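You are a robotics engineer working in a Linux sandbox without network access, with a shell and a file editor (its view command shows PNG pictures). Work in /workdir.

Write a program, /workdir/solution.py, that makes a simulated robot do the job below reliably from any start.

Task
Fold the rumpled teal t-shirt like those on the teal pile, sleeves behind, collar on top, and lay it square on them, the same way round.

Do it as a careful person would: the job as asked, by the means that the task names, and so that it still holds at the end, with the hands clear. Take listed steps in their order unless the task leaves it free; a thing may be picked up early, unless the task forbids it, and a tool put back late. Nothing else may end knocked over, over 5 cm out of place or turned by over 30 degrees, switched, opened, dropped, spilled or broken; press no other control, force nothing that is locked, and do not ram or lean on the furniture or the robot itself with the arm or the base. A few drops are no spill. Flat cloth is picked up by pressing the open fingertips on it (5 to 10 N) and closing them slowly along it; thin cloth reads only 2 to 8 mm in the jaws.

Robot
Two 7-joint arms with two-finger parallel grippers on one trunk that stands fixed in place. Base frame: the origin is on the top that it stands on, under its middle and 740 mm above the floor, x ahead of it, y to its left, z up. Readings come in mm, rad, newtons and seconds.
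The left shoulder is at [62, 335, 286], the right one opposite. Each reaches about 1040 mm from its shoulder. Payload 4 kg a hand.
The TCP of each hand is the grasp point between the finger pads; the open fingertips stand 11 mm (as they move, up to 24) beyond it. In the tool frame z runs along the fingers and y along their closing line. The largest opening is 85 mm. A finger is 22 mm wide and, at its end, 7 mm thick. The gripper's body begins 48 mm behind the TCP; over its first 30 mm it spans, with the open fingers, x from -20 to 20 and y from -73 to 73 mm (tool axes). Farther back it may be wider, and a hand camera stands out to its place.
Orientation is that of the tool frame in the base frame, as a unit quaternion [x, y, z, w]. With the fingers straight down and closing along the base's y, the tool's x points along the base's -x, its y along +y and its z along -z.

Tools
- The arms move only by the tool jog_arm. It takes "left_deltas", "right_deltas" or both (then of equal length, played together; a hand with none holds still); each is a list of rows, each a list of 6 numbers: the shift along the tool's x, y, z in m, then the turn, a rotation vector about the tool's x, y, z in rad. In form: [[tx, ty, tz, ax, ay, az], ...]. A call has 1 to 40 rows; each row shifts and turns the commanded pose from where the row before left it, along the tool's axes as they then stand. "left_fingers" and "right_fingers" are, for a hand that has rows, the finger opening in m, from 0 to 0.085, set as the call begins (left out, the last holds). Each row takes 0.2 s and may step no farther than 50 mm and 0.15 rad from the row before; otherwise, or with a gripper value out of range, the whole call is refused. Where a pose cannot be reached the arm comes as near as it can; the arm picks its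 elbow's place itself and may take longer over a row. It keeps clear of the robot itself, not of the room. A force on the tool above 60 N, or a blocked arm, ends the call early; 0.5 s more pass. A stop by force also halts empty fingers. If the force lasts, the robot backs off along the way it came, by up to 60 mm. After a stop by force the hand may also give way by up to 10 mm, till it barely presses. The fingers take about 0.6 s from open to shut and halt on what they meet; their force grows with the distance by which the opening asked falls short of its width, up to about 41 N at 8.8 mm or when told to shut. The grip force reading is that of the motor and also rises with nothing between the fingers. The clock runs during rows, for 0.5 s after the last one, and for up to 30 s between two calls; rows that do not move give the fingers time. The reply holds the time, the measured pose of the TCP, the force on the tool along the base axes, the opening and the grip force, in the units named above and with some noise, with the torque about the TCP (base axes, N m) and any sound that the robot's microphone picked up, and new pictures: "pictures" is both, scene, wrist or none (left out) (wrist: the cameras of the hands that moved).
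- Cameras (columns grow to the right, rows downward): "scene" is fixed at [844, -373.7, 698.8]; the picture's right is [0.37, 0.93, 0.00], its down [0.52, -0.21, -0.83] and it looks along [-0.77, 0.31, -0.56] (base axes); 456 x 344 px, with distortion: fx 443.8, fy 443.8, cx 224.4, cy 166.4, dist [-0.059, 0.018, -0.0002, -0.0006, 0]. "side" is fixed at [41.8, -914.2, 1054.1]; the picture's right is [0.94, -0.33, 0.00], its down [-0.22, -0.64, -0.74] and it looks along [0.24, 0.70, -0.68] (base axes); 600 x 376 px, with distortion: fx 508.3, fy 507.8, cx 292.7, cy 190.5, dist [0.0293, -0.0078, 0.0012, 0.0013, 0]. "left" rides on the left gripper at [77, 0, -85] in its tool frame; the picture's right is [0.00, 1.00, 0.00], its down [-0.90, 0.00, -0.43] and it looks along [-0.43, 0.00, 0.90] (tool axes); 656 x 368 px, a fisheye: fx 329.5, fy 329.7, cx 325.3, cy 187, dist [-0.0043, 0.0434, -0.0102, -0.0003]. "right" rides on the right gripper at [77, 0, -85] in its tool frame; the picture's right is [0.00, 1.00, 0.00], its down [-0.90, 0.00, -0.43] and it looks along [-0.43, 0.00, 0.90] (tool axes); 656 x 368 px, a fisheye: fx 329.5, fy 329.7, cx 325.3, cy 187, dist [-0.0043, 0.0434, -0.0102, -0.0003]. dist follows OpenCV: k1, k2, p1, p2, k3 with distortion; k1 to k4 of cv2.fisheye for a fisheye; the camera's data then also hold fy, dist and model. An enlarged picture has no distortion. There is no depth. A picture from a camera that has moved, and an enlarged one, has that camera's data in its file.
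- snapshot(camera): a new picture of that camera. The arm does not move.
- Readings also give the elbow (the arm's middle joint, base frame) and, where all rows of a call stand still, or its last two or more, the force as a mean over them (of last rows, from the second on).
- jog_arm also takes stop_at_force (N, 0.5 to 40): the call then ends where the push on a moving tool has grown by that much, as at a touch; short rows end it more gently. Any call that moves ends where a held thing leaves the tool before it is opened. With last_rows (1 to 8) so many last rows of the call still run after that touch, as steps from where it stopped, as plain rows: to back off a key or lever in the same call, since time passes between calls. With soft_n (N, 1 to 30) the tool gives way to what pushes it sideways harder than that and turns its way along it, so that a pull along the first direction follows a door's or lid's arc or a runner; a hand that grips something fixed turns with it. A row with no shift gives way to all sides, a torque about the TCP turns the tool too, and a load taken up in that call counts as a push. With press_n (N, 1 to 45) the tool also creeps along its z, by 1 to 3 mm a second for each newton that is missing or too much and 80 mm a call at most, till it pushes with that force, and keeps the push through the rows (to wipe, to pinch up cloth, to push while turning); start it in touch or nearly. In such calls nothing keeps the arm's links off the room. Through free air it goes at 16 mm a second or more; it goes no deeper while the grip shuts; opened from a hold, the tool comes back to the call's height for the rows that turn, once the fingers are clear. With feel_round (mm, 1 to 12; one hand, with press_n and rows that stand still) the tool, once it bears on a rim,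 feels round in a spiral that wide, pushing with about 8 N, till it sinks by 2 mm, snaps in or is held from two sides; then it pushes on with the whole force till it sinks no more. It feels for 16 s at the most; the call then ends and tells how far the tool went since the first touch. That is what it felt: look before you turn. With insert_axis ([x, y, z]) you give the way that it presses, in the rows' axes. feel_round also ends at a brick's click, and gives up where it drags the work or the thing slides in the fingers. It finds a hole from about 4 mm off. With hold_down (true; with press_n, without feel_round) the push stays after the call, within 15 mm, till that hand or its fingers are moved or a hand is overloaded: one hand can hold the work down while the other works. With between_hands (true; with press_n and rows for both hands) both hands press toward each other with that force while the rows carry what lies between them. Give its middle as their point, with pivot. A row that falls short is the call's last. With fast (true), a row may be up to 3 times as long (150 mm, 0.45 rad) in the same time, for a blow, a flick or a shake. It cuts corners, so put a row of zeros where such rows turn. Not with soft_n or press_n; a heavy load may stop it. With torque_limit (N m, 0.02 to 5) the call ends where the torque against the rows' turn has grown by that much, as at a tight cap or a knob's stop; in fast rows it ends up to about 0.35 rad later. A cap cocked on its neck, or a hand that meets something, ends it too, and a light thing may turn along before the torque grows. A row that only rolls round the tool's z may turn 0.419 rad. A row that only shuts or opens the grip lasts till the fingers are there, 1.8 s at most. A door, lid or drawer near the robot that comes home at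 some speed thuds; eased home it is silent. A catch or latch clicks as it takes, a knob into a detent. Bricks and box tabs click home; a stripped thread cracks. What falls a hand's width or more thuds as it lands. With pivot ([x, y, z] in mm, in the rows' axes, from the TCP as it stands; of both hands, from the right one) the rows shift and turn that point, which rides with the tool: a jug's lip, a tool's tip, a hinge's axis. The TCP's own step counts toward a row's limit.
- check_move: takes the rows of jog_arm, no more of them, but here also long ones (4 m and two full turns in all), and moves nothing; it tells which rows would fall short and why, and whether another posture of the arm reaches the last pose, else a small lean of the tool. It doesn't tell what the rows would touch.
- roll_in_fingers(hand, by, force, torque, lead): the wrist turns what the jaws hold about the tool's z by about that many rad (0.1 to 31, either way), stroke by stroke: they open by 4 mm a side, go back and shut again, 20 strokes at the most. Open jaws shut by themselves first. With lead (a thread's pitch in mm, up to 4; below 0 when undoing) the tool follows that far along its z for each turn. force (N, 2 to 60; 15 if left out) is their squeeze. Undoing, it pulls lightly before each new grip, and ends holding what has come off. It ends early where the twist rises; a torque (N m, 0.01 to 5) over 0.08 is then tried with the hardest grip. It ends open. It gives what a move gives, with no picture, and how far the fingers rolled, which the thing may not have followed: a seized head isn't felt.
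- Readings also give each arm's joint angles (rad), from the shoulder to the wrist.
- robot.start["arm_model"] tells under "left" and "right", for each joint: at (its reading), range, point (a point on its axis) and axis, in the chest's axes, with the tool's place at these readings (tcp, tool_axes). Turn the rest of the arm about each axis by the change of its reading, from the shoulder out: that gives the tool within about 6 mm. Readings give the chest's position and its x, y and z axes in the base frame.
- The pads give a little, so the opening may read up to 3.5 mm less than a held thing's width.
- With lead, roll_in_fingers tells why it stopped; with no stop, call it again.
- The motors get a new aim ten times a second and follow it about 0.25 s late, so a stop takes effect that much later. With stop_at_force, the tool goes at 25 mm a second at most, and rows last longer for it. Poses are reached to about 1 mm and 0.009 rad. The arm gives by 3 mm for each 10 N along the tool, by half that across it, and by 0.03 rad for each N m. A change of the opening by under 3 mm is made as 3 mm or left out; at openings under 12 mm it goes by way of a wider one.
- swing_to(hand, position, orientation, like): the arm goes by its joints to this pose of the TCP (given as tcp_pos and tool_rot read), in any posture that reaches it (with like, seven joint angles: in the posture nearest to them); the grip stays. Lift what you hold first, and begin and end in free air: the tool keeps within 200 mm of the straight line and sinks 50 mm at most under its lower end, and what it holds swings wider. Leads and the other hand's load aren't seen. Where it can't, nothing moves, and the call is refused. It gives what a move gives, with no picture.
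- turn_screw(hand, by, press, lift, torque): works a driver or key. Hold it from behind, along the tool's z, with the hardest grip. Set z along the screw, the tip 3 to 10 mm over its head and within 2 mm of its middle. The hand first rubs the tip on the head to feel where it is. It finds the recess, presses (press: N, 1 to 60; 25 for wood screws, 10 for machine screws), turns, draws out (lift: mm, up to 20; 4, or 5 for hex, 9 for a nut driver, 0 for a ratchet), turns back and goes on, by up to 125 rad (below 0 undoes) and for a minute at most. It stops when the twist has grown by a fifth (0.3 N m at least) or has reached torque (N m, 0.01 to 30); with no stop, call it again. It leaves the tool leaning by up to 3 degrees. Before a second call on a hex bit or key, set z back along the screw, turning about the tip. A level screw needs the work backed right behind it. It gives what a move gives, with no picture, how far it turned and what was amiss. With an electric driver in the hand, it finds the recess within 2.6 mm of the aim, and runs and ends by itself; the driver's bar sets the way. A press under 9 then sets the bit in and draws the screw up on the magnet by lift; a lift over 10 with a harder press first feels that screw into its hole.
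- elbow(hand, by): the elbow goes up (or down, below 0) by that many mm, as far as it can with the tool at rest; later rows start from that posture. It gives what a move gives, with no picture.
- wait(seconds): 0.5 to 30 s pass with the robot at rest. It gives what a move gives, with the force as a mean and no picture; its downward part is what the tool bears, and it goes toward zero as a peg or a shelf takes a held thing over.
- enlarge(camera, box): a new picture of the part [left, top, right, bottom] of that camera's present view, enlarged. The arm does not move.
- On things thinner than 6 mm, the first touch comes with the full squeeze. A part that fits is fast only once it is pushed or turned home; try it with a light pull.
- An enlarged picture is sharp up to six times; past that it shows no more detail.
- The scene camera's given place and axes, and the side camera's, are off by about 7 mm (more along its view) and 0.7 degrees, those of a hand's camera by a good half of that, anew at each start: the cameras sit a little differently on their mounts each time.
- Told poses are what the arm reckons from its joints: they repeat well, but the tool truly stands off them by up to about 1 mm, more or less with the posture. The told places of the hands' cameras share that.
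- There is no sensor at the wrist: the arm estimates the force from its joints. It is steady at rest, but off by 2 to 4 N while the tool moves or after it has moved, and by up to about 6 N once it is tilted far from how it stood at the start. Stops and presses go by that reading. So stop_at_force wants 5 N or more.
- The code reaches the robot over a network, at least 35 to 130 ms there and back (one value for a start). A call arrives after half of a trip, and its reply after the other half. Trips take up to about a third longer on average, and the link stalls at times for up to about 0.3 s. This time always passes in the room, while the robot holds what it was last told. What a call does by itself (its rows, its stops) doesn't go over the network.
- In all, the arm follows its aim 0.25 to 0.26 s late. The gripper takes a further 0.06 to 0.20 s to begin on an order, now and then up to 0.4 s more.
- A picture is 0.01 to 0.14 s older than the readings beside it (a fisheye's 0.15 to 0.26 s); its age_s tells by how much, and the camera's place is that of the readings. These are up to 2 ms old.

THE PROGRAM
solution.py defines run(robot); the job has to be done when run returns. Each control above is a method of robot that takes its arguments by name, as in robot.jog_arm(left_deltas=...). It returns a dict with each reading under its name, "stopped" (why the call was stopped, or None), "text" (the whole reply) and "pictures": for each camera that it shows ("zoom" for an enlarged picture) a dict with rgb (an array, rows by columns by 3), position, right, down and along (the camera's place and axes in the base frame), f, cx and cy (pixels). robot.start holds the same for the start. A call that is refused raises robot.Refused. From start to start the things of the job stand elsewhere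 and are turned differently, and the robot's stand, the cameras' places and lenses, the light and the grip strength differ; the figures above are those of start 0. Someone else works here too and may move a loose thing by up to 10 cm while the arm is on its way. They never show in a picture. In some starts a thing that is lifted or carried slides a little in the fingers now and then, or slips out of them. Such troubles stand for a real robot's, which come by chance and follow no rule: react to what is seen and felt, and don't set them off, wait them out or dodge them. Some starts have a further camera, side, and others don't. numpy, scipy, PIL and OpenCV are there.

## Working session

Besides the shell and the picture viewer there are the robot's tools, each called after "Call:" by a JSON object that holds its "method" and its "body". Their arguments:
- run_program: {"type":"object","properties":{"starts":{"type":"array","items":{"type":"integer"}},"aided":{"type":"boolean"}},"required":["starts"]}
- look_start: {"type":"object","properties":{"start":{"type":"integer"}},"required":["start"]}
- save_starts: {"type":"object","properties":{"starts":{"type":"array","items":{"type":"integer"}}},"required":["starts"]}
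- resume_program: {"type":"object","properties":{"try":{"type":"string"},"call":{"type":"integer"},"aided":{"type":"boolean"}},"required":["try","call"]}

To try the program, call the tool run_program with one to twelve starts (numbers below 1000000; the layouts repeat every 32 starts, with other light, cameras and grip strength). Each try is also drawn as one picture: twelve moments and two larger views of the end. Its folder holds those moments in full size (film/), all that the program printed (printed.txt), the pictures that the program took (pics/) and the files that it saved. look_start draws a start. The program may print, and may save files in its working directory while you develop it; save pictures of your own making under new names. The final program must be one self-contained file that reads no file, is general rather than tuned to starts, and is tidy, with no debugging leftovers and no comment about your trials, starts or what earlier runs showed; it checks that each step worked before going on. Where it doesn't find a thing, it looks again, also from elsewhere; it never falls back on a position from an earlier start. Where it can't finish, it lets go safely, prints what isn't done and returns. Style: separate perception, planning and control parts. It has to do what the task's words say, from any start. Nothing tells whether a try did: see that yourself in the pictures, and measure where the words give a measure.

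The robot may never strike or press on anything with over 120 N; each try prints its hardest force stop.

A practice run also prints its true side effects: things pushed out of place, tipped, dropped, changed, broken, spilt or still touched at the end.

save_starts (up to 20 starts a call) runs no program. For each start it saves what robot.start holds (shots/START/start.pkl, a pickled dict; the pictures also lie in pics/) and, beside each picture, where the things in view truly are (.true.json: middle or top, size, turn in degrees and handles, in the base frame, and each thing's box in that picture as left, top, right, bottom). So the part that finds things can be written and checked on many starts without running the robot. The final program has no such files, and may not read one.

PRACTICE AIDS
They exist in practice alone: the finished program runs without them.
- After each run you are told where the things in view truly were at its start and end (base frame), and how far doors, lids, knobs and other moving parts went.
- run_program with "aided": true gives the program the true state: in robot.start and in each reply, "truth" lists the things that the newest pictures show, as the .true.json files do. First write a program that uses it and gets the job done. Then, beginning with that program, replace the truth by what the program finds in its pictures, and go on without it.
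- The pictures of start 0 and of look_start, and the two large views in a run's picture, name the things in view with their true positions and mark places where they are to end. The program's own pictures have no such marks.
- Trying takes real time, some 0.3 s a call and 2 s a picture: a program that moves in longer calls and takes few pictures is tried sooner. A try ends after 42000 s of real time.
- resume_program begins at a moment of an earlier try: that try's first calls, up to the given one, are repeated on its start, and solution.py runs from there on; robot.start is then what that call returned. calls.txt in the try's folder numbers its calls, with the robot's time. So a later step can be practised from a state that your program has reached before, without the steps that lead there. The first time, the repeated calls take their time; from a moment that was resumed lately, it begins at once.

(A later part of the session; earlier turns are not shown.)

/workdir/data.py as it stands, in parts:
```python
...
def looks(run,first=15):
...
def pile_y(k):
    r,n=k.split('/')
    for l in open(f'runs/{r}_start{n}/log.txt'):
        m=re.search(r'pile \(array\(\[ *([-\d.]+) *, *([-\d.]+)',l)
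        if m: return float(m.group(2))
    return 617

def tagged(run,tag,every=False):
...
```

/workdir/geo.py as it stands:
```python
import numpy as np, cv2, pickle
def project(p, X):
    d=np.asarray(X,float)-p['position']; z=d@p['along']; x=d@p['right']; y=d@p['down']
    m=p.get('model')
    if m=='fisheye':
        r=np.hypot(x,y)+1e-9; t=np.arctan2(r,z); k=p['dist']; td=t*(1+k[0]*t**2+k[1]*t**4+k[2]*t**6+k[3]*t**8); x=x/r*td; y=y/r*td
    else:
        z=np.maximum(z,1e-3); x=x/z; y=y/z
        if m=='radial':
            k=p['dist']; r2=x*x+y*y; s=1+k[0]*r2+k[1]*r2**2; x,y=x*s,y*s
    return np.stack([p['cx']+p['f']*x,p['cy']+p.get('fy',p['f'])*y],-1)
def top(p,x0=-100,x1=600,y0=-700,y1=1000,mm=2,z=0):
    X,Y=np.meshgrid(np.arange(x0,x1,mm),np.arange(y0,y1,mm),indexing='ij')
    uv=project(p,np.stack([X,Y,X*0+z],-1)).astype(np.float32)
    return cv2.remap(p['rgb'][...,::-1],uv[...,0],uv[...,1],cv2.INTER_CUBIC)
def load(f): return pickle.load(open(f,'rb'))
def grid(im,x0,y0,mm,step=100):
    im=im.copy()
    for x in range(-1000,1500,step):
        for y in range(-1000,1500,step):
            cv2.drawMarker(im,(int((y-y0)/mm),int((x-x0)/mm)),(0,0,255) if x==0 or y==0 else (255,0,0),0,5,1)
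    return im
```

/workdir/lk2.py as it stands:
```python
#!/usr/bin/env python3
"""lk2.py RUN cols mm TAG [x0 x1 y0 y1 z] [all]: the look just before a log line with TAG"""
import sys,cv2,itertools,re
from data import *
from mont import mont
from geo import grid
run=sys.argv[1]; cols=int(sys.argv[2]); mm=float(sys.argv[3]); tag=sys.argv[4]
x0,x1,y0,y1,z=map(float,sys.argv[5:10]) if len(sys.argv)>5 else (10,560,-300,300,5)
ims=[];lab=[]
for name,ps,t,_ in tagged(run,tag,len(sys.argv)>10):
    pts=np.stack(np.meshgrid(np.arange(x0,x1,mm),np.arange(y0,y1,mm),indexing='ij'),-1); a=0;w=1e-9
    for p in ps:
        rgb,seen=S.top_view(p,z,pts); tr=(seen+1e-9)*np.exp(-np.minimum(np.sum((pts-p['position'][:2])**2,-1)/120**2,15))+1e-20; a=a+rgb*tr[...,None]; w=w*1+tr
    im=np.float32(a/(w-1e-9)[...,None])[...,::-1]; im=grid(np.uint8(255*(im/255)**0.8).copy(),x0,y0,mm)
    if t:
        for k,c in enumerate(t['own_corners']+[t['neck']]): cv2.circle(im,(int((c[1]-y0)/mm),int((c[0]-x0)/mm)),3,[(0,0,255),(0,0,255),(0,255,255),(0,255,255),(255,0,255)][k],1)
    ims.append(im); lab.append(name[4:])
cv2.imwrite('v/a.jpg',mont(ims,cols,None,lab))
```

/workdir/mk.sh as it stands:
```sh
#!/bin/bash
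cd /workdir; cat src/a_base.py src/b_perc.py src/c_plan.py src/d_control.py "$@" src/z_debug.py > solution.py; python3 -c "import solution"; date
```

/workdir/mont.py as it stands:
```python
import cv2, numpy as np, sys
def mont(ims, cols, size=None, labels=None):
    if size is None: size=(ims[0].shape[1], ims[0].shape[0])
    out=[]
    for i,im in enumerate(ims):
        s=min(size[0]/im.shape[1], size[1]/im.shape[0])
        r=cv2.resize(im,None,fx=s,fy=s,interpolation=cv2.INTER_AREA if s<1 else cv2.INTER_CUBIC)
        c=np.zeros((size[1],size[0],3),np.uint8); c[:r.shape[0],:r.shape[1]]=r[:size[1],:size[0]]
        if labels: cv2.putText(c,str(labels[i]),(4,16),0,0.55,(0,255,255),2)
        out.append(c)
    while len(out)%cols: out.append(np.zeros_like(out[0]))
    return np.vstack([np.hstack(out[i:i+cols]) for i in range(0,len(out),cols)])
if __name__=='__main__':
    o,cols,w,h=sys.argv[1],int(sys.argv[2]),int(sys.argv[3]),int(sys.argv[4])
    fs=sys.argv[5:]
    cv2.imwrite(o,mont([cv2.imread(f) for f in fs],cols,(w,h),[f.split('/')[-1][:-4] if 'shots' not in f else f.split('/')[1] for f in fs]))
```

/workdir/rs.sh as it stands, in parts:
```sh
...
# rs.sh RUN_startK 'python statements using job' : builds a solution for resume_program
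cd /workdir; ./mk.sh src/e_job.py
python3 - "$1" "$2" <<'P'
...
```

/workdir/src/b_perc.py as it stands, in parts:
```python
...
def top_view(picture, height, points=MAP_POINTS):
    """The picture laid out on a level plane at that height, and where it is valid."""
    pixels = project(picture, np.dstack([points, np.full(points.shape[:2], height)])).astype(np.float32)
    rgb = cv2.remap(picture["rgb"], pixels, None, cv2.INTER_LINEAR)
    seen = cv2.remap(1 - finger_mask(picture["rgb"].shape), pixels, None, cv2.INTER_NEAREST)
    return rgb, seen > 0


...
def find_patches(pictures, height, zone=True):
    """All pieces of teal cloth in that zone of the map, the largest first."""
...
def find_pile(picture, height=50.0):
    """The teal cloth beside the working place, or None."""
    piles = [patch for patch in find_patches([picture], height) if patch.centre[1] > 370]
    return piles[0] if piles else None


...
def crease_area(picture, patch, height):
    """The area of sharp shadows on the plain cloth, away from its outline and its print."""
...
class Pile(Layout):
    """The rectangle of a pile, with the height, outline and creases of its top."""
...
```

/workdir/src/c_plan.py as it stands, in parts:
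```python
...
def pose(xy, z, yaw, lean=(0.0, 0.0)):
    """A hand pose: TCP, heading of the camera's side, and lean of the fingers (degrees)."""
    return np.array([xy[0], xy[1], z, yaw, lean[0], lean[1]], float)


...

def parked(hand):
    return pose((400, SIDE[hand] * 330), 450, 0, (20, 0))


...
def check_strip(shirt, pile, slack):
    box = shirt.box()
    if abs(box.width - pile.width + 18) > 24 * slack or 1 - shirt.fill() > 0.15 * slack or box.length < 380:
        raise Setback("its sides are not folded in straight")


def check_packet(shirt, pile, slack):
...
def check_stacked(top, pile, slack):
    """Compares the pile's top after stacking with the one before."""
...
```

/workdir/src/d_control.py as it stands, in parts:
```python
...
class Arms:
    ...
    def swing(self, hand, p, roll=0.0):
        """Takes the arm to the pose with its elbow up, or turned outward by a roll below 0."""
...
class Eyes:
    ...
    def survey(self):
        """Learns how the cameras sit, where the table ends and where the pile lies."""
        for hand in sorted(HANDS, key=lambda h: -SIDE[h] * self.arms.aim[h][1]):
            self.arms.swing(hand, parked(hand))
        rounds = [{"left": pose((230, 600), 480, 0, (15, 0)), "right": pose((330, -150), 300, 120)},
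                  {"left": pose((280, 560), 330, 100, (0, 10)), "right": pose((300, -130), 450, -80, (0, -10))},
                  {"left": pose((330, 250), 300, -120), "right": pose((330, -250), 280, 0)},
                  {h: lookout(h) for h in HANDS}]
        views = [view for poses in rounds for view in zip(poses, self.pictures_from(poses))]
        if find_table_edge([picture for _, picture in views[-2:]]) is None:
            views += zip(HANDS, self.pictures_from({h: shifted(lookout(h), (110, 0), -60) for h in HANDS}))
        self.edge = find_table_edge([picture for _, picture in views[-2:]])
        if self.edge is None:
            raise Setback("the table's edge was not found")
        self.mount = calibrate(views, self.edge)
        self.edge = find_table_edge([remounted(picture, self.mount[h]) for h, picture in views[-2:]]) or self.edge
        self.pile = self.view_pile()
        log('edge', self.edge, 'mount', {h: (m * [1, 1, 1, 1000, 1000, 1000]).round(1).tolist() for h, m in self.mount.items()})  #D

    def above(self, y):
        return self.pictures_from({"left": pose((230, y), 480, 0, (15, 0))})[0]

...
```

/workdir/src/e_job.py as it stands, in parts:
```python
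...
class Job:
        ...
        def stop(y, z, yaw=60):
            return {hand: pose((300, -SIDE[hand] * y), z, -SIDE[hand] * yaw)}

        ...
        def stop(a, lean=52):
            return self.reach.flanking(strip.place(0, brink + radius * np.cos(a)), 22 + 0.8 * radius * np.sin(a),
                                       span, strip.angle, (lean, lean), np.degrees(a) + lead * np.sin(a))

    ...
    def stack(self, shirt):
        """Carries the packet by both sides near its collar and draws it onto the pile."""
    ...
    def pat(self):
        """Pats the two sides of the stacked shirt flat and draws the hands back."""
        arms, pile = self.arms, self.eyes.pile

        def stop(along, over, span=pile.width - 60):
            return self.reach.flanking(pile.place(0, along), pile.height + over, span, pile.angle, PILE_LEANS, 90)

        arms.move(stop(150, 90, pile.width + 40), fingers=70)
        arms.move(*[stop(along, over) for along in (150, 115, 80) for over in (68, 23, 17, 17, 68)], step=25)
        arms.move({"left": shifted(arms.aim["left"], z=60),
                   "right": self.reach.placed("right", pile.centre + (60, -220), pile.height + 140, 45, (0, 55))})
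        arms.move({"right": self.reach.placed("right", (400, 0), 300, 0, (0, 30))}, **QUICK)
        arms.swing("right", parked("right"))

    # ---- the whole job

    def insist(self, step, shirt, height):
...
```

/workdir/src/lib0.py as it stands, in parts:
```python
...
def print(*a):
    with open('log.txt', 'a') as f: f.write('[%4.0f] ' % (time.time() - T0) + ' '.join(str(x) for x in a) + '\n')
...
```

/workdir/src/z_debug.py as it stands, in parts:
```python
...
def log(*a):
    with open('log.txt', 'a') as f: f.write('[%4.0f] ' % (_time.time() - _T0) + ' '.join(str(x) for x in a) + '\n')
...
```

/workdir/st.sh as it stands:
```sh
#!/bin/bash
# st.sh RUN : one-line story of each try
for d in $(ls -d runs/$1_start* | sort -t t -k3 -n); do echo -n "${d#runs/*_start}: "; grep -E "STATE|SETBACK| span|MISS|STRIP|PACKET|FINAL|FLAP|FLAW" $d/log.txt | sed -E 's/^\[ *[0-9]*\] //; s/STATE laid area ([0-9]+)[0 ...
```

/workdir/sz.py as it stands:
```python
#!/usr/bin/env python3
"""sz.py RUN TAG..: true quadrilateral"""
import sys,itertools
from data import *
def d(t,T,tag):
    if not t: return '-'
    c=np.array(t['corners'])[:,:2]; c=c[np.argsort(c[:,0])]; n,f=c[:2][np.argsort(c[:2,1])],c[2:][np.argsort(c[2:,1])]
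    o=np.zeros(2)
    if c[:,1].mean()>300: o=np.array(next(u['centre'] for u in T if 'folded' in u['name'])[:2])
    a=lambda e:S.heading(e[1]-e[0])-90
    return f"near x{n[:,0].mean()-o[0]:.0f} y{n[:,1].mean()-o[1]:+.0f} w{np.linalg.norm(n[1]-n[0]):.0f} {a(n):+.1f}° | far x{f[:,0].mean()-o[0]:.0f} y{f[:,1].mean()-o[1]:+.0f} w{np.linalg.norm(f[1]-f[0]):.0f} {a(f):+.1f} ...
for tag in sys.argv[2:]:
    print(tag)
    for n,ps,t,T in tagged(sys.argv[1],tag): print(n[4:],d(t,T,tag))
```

```bash
cd /workdir && python3 - <<'E'
def sub(f,a,b,n=1):
    s=open(f).read(); assert s.count(a)>=1,(f,a); open(f,'w').write(s.replace(a,b) if n==0 else s.replace(a,b,n))
J='src/e_job.py'
sub(J,"stop(150, 90, pile.width + 40)","stop(150, 90, pile.width)")
sub(J,'''        arms.swing("right", parked("right"))

''','''        arms.swing("right", parked("right"))
        arms.swing("left", over_pile(pile.centre[1]))

''')
sub('src/c_plan.py','''def parked(hand):''','''def over_pile(y):
    return pose((230, y), 480, 0, (15, 0))


def parked(hand):''')
sub('src/d_control.py','''{"left": pose((230, y), 480, 0, (15, 0))}''','''{"left": over_pile(y)}''')
sub('src/d_control.py','''{"left": pose((230, 600), 480, 0, (15, 0)),''','''{"left": over_pile(600),''')
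sub('st.sh','FLAP|FLAW"','FLAP|FLAW|beyond|CLEAR|REFUSED"')
E
./mk.sh src/e_job.py; python3 - <<'E'
import sys; sys.path.insert(0,'/workdir')
from data import *
import itertools
np.set_printoptions(precision=0,suppress=True)
S.log=lambda *a:print(*a,end=' ')
P={n.split(':')[0]:ps for n,ps,t,T in tagged('022','PACKET')}; ST={n.split(':')[0]:ps for n,ps,t,T in tagged('022','STRIP')}
for k,G in itertools.groupby(looks('022',0),lambda l:l[0].split(':')[0]):
    L=list(G); hi=[p for n,P_,t,T in L for p in P_ if p['position'][1]>400 and p['position'][2]>500]
    def pile(p,h): a=S.find_pile(p,h); return S.Pile(a,h,S.crease_area(p,a,h))
    A,F=pile(hi[1],57),pile(hi[-1],80); z=S.MAP_Y<370
    print(k,end=' ')
    for f in (lambda:S.check_strip(S.find_patches(ST[k],4,z)[0],A,1),lambda:S.check_packet(S.find_patches(P[k],16,z)[0],A,1),lambda:S.check_stacked(F,A,1)):
        try: f()
        except S.Setback as e: print('[',e,']',end=' ')
    print()
E
```

```text
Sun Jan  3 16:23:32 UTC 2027
022/0 beyond [15. -1.  7.  1.] height 80 57 creases 180.0 176.0 emblem [ 5. -6.] 
022/1 beyond [11. -3. 15.  2.] height 80 57 creases 300.0 148.0 emblem [-1.  0.] [ it stands out beyond the pile ] 
022/2 beyond [ 4. -3.  7. 12.] height 80 57 creases 876.0 308.0 emblem [  2. -20.] 
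022/3 [ it is not folded to the size of those on the pile ] beyond [15.  7. 13. -0.] height 80 57 creases 340.0 172.0 emblem [-12.   4.] [ it stands out beyond the pile ] 
022/4 beyond [ 3.  7.  2. -4.] height 80 57 creases 1096.0 156.0 emblem [4. 9.] 
022/5 beyond [ 7.  5.  7. -1.] height 80 57 creases 100.0 128.0 emblem [-1. -4.] 
022/6 beyond [ 5. -1. 13.  5.] height 80 57 creases 156.0 112.0 emblem [-3. -6.] 
022/7 beyond [11. -1.  7.  4.] height 80 57 creases 372.0 240.0 emblem [ 11. -12.] 
022/8 beyond [11. -3.  9.  7.] height 80 57 creases 320.0 276.0 emblem [ 12. -10.] 
022/9 beyond [-5. -3. 31.  5.] height 80 57 creases 1452.0 308.0 emblem [-12. -15.] [ it stands out beyond the pile ] 
022/10 beyond [ 5.  5. 13. -4.] height 80 57 creases 836.0 168.0 emblem [-9.  2.] 
022/11 beyond [ 4.  3. 11.  5.] height 80 57 creases 244.0 180.0 emblem [-8.  4.] 
```

Call:
{"method": "run_program", "body": {"starts": [0,1,2,3,4,5,6,7,8,9,10,11], "aided": true}}

```text
start 0: the program ran to its end; ended at 273 s after 139 calls; force stops 0; side effects: none; picture: runs/023_start0/film.png
truly, at the start (base frame, mm): teal t-shirt middle [222.0, -108.0, 33.0], its own corners (two of the hem, then the upper outer ends) [[233.0, -58.0, 35.0], [249.0, -77.0, 1.0], [227.0, -148.0, 1.0], [163.0, -3.0, 11.0]], the middle of its top edge [160.0, -121.0, 2.0], 17% lying open
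truly, at the end (base frame, mm): teal t-shirt middle [250.0, 618.0, 77.0], its own corners (two of the hem, then the upper outer ends) [[125.0, 586.0, 68.0], [135.0, 633.0, 73.0], [258.0, 675.0, 73.0], [281.0, 582.0, 71.0]], the middle of its top edge [137.0, 621.0, 73.0], 25% lying open; folded teal t-shirt middle [244.0, 617.0, 52.0], turned 90.0 degrees; folded teal t-shirt middle [240.0, 623.0, 31.0], turned 91.0 degrees

start 1: the program ran to its end; ended at 280 s after 138 calls; force stops 0; side effects: none; picture: runs/023_start1/film.png
truly, at the start (base frame, mm): teal t-shirt middle [268.0, -201.0, 33.0], its own corners (two of the hem, then the upper outer ends) [[305.0, -166.0, 35.0], [308.0, -191.0, 1.0], [250.0, -237.0, 1.0], [278.0, -81.0, 11.0]], the middle of its top edge [209.0, -177.0, 2.0], 17% lying open
truly, at the end (base frame, mm): teal t-shirt middle [254.0, 519.0, 76.0], its own corners (two of the hem, then the upper outer ends) [[129.0, 495.0, 70.0], [137.0, 540.0, 71.0], [293.0, 590.0, 71.0], [281.0, 499.0, 75.0]], the middle of its top edge [136.0, 513.0, 81.0], 26% lying open; folded teal t-shirt middle [245.0, 517.0, 52.0], turned 90.0 degrees; folded teal t-shirt middle [240.0, 522.0, 31.0], turned 91.0 degrees

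start 2: the program ran to its end; ended at 664 s after 333 calls; force stops 0; side effects: none; picture: runs/023_start2/film.png
truly, at the start (base frame, mm): teal t-shirt middle [246.0, -10.0, 33.0], its own corners (two of the hem, then the upper outer ends) [[266.0, 37.0, 35.0], [279.0, 16.0, 1.0], [245.0, -51.0, 1.0], [206.0, 103.0, 11.0]], the middle of its top edge [183.0, -13.0, 2.0], 17% lying open
truly, at the end (base frame, mm): teal t-shirt middle [250.0, 722.0, 76.0], its own corners (two of the hem, then the upper outer ends) [[125.0, 686.0, 71.0], [138.0, 746.0, 73.0], [274.0, 795.0, 75.0], [291.0, 719.0, 67.0]], the middle of its top edge [133.0, 718.0, 69.0], 26% lying open; folded teal t-shirt middle [245.0, 718.0, 52.0], turned 90.0 degrees; folded teal t-shirt middle [240.0, 723.0, 31.0], turned 91.0 degrees

start 3: the program ran to its end; ended at 277 s after 140 calls; force stops 0; side effects: none; picture: runs/023_start3/film.png
truly, at the start (base frame, mm): teal t-shirt middle [266.0, -59.0, 33.0], its own corners (two of the hem, then the upper outer ends) [[281.0, -9.0, 35.0], [296.0, -29.0, 1.0], [269.0, -99.0, 1.0], [214.0, 49.0, 11.0]], the middle of its top edge [204.0, -68.0, 2.0], 17% lying open
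truly, at the end (base frame, mm): teal t-shirt middle [253.0, 615.0, 77.0], its own corners (two of the hem, then the upper outer ends) [[135.0, 590.0, 64.0], [129.0, 632.0, 70.0], [285.0, 649.0, 74.0], [305.0, 582.0, 70.0]], the middle of its top edge [136.0, 609.0, 76.0], 24% lying open; folded teal t-shirt middle [245.0, 617.0, 52.0], turned 90.0 degrees; folded teal t-shirt middle [240.0, 623.0, 31.0], turned 91.0 degrees

start 4: the program ran to its end; ended at 274 s after 139 calls; force stops 0; side effects: none; picture: runs/023_start4/film.png
truly, at the start (base frame, mm): teal t-shirt middle [229.0, -99.0, 33.0], its own corners (two of the hem, then the upper outer ends) [[269.0, -66.0, 35.0], [270.0, -91.0, 1.0], [209.0, -134.0, 1.0], [247.0, 20.0, 11.0]], the middle of its top edge [172.0, -71.0, 2.0], 18% lying open
truly, at the end (base frame, mm): teal t-shirt middle [249.0, 621.0, 76.0], its own corners (two of the hem, then the upper outer ends) [[129.0, 608.0, 78.0], [136.0, 643.0, 72.0], [264.0, 695.0, 71.0], [271.0, 609.0, 77.0]], the middle of its top edge [133.0, 622.0, 75.0], 26% lying open; folded teal t-shirt middle [245.0, 617.0, 52.0], turned 90.0 degrees; folded teal t-shirt middle [240.0, 623.0, 31.0], turned 91.0 degrees

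start 5: the program ran to its end; ended at 286 s after 139 calls; force stops 0; side effects: none; picture: runs/023_start5/film.png
truly, at the start (base frame, mm): teal t-shirt middle [323.0, -72.0, 33.0], its own corners (two of the hem, then the upper outer ends) [[339.0, -23.0, 35.0], [353.0, -43.0, 1.0], [325.0, -112.0, 1.0], [274.0, 38.0, 11.0]], the middle of its top edge [260.0, -79.0, 2.0], 18% lying open
truly, at the end (base frame, mm): teal t-shirt middle [253.0, 622.0, 75.0], its own corners (two of the hem, then the upper outer ends) [[145.0, 595.0, 70.0], [148.0, 626.0, 73.0], [228.0, 697.0, 74.0], [297.0, 602.0, 70.0]], the middle of its top edge [129.0, 631.0, 65.0], 28% lying open; folded teal t-shirt middle [245.0, 617.0, 52.0], turned 90.0 degrees; folded teal t-shirt middle [240.0, 623.0, 31.0], turned 91.0 degrees

start 6: the program ran to its end; ended at 271 s after 138 calls; force stops 0; side effects: none; picture: runs/023_start6/film.png
truly, at the start (base frame, mm): teal t-shirt middle [307.0, -50.0, 33.0], its own corners (two of the hem, then the upper outer ends) [[332.0, -5.0, 35.0], [342.0, -28.0, 1.0], [300.0, -90.0, 1.0], [281.0, 67.0, 11.0]], the middle of its top edge [244.0, -44.0, 2.0], 17% lying open
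truly, at the end (base frame, mm): teal t-shirt middle [250.0, 615.0, 76.0], its own corners (two of the hem, then the upper outer ends) [[139.0, 594.0, 67.0], [138.0, 636.0, 69.0], [283.0, 642.0, 67.0], [270.0, 601.0, 82.0]], the middle of its top edge [133.0, 612.0, 66.0], 27% lying open; folded teal t-shirt middle [244.0, 617.0, 52.0], turned 90.0 degrees; folded teal t-shirt middle [240.0, 623.0, 31.0], turned 91.0 degrees

start 7: the program ran to its end; ended at 1095 s after 536 calls; force stops 0; side effects: none; picture: runs/023_start7/film.png
truly, at the start (base frame, mm): teal t-shirt middle [270.0, -49.0, 33.0], its own corners (two of the hem, then the upper outer ends) [[289.0, -1.0, 35.0], [302.0, -23.0, 1.0], [270.0, -90.0, 1.0], [228.0, 63.0, 11.0]], the middle of its top edge [207.0, -53.0, 2.0], 18% lying open
truly, at the end (base frame, mm): teal t-shirt middle [251.0, 729.0, 76.0], its own corners (two of the hem, then the upper outer ends) [[142.0, 714.0, 66.0], [159.0, 753.0, 76.0], [248.0, 781.0, 71.0], [268.0, 677.0, 71.0]], the middle of its top edge [135.0, 724.0, 64.0], 26% lying open; folded teal t-shirt middle [244.0, 717.0, 52.0], turned 90.0 degrees; folded teal t-shirt middle [239.0, 723.0, 31.0], turned 91.0 degrees

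start 8: the program ran to its end; ended at 300 s after 152 calls; force stops 0; side effects: none; picture: runs/023_start8/film.png
truly, at the start (base frame, mm): teal t-shirt middle [257.0, 18.0, 33.0], its own corners (two of the hem, then the upper outer ends) [[291.0, 57.0, 35.0], [296.0, 32.0, 1.0], [242.0, -20.0, 1.0], [256.0, 138.0, 11.0]], the middle of its top edge [197.0, 37.0, 2.0], 18% lying open
truly, at the end (base frame, mm): teal t-shirt middle [252.0, 671.0, 76.0], its own corners (two of the hem, then the upper outer ends) [[154.0, 644.0, 77.0], [154.0, 673.0, 75.0], [268.0, 743.0, 71.0], [295.0, 644.0, 71.0]], the middle of its top edge [136.0, 667.0, 64.0], 27% lying open; folded teal t-shirt middle [245.0, 667.0, 52.0], turned 90.0 degrees; folded teal t-shirt middle [240.0, 673.0, 31.0], turned 91.0 degrees

start 9: the program ran to its end; ended at 282 s after 140 calls; force stops 0; side effects: none; picture: runs/023_start9/film.png
truly, at the start (base frame, mm): teal t-shirt middle [219.0, 62.0, 33.0], its own corners (two of the hem, then the upper outer ends) [[250.0, 104.0, 35.0], [257.0, 80.0, 1.0], [208.0, 23.0, 1.0], [207.0, 182.0, 11.0]], the middle of its top edge [157.0, 75.0, 2.0], 18% lying open
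truly, at the end (base frame, mm): teal t-shirt middle [249.0, 717.0, 77.0], its own corners (two of the hem, then the upper outer ends) [[132.0, 694.0, 78.0], [141.0, 718.0, 79.0], [260.0, 744.0, 77.0], [275.0, 667.0, 71.0]], the middle of its top edge [136.0, 715.0, 83.0], 26% lying open; folded teal t-shirt middle [244.0, 717.0, 52.0], turned 90.0 degrees; folded teal t-shirt middle [240.0, 722.0, 31.0], turned 91.0 degrees

start 10: the program ran to its end; ended at 279 s after 139 calls; force stops 0; side effects: none; picture: runs/023_start10/film.png
truly, at the start (base frame, mm): teal t-shirt middle [267.0, -173.0, 33.0], its own corners (two of the hem, then the upper outer ends) [[278.0, -123.0, 35.0], [294.0, -141.0, 1.0], [273.0, -213.0, 1.0], [207.0, -69.0, 11.0]], the middle of its top edge [206.0, -187.0, 2.0], 17% lying open
truly, at the end (base frame, mm): teal t-shirt middle [254.0, 525.0, 76.0], its own corners (two of the hem, then the upper outer ends) [[134.0, 503.0, 67.0], [137.0, 529.0, 74.0], [247.0, 552.0, 73.0], [273.0, 473.0, 71.0]], the middle of its top edge [140.0, 535.0, 77.0], 26% lying open; folded teal t-shirt middle [244.0, 518.0, 52.0], turned 90.0 degrees; folded teal t-shirt middle [240.0, 523.0, 31.0], turned 91.0 degrees

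start 11: the program ran to its end; ended at 277 s after 139 calls; force stops 0; side effects: none; picture: runs/023_start11/film.png
truly, at the start (base frame, mm): teal t-shirt middle [249.0, -121.0, 33.0], its own corners (two of the hem, then the upper outer ends) [[269.0, -73.0, 35.0], [282.0, -95.0, 1.0], [247.0, -161.0, 1.0], [211.0, -7.0, 11.0]], the middle of its top edge [186.0, -122.0, 2.0], 17% lying open
truly, at the end (base frame, mm): teal t-shirt middle [258.0, 616.0, 76.0], its own corners (two of the hem, then the upper outer ends) [[131.0, 589.0, 68.0], [146.0, 639.0, 69.0], [303.0, 648.0, 72.0], [293.0, 558.0, 71.0]], the middle of its top edge [143.0, 616.0, 68.0], 25% lying open; folded teal t-shirt middle [245.0, 617.0, 52.0], turned 90.0 degrees; folded teal t-shirt middle [240.0, 622.0, 31.0], turned 91.0 degrees
```

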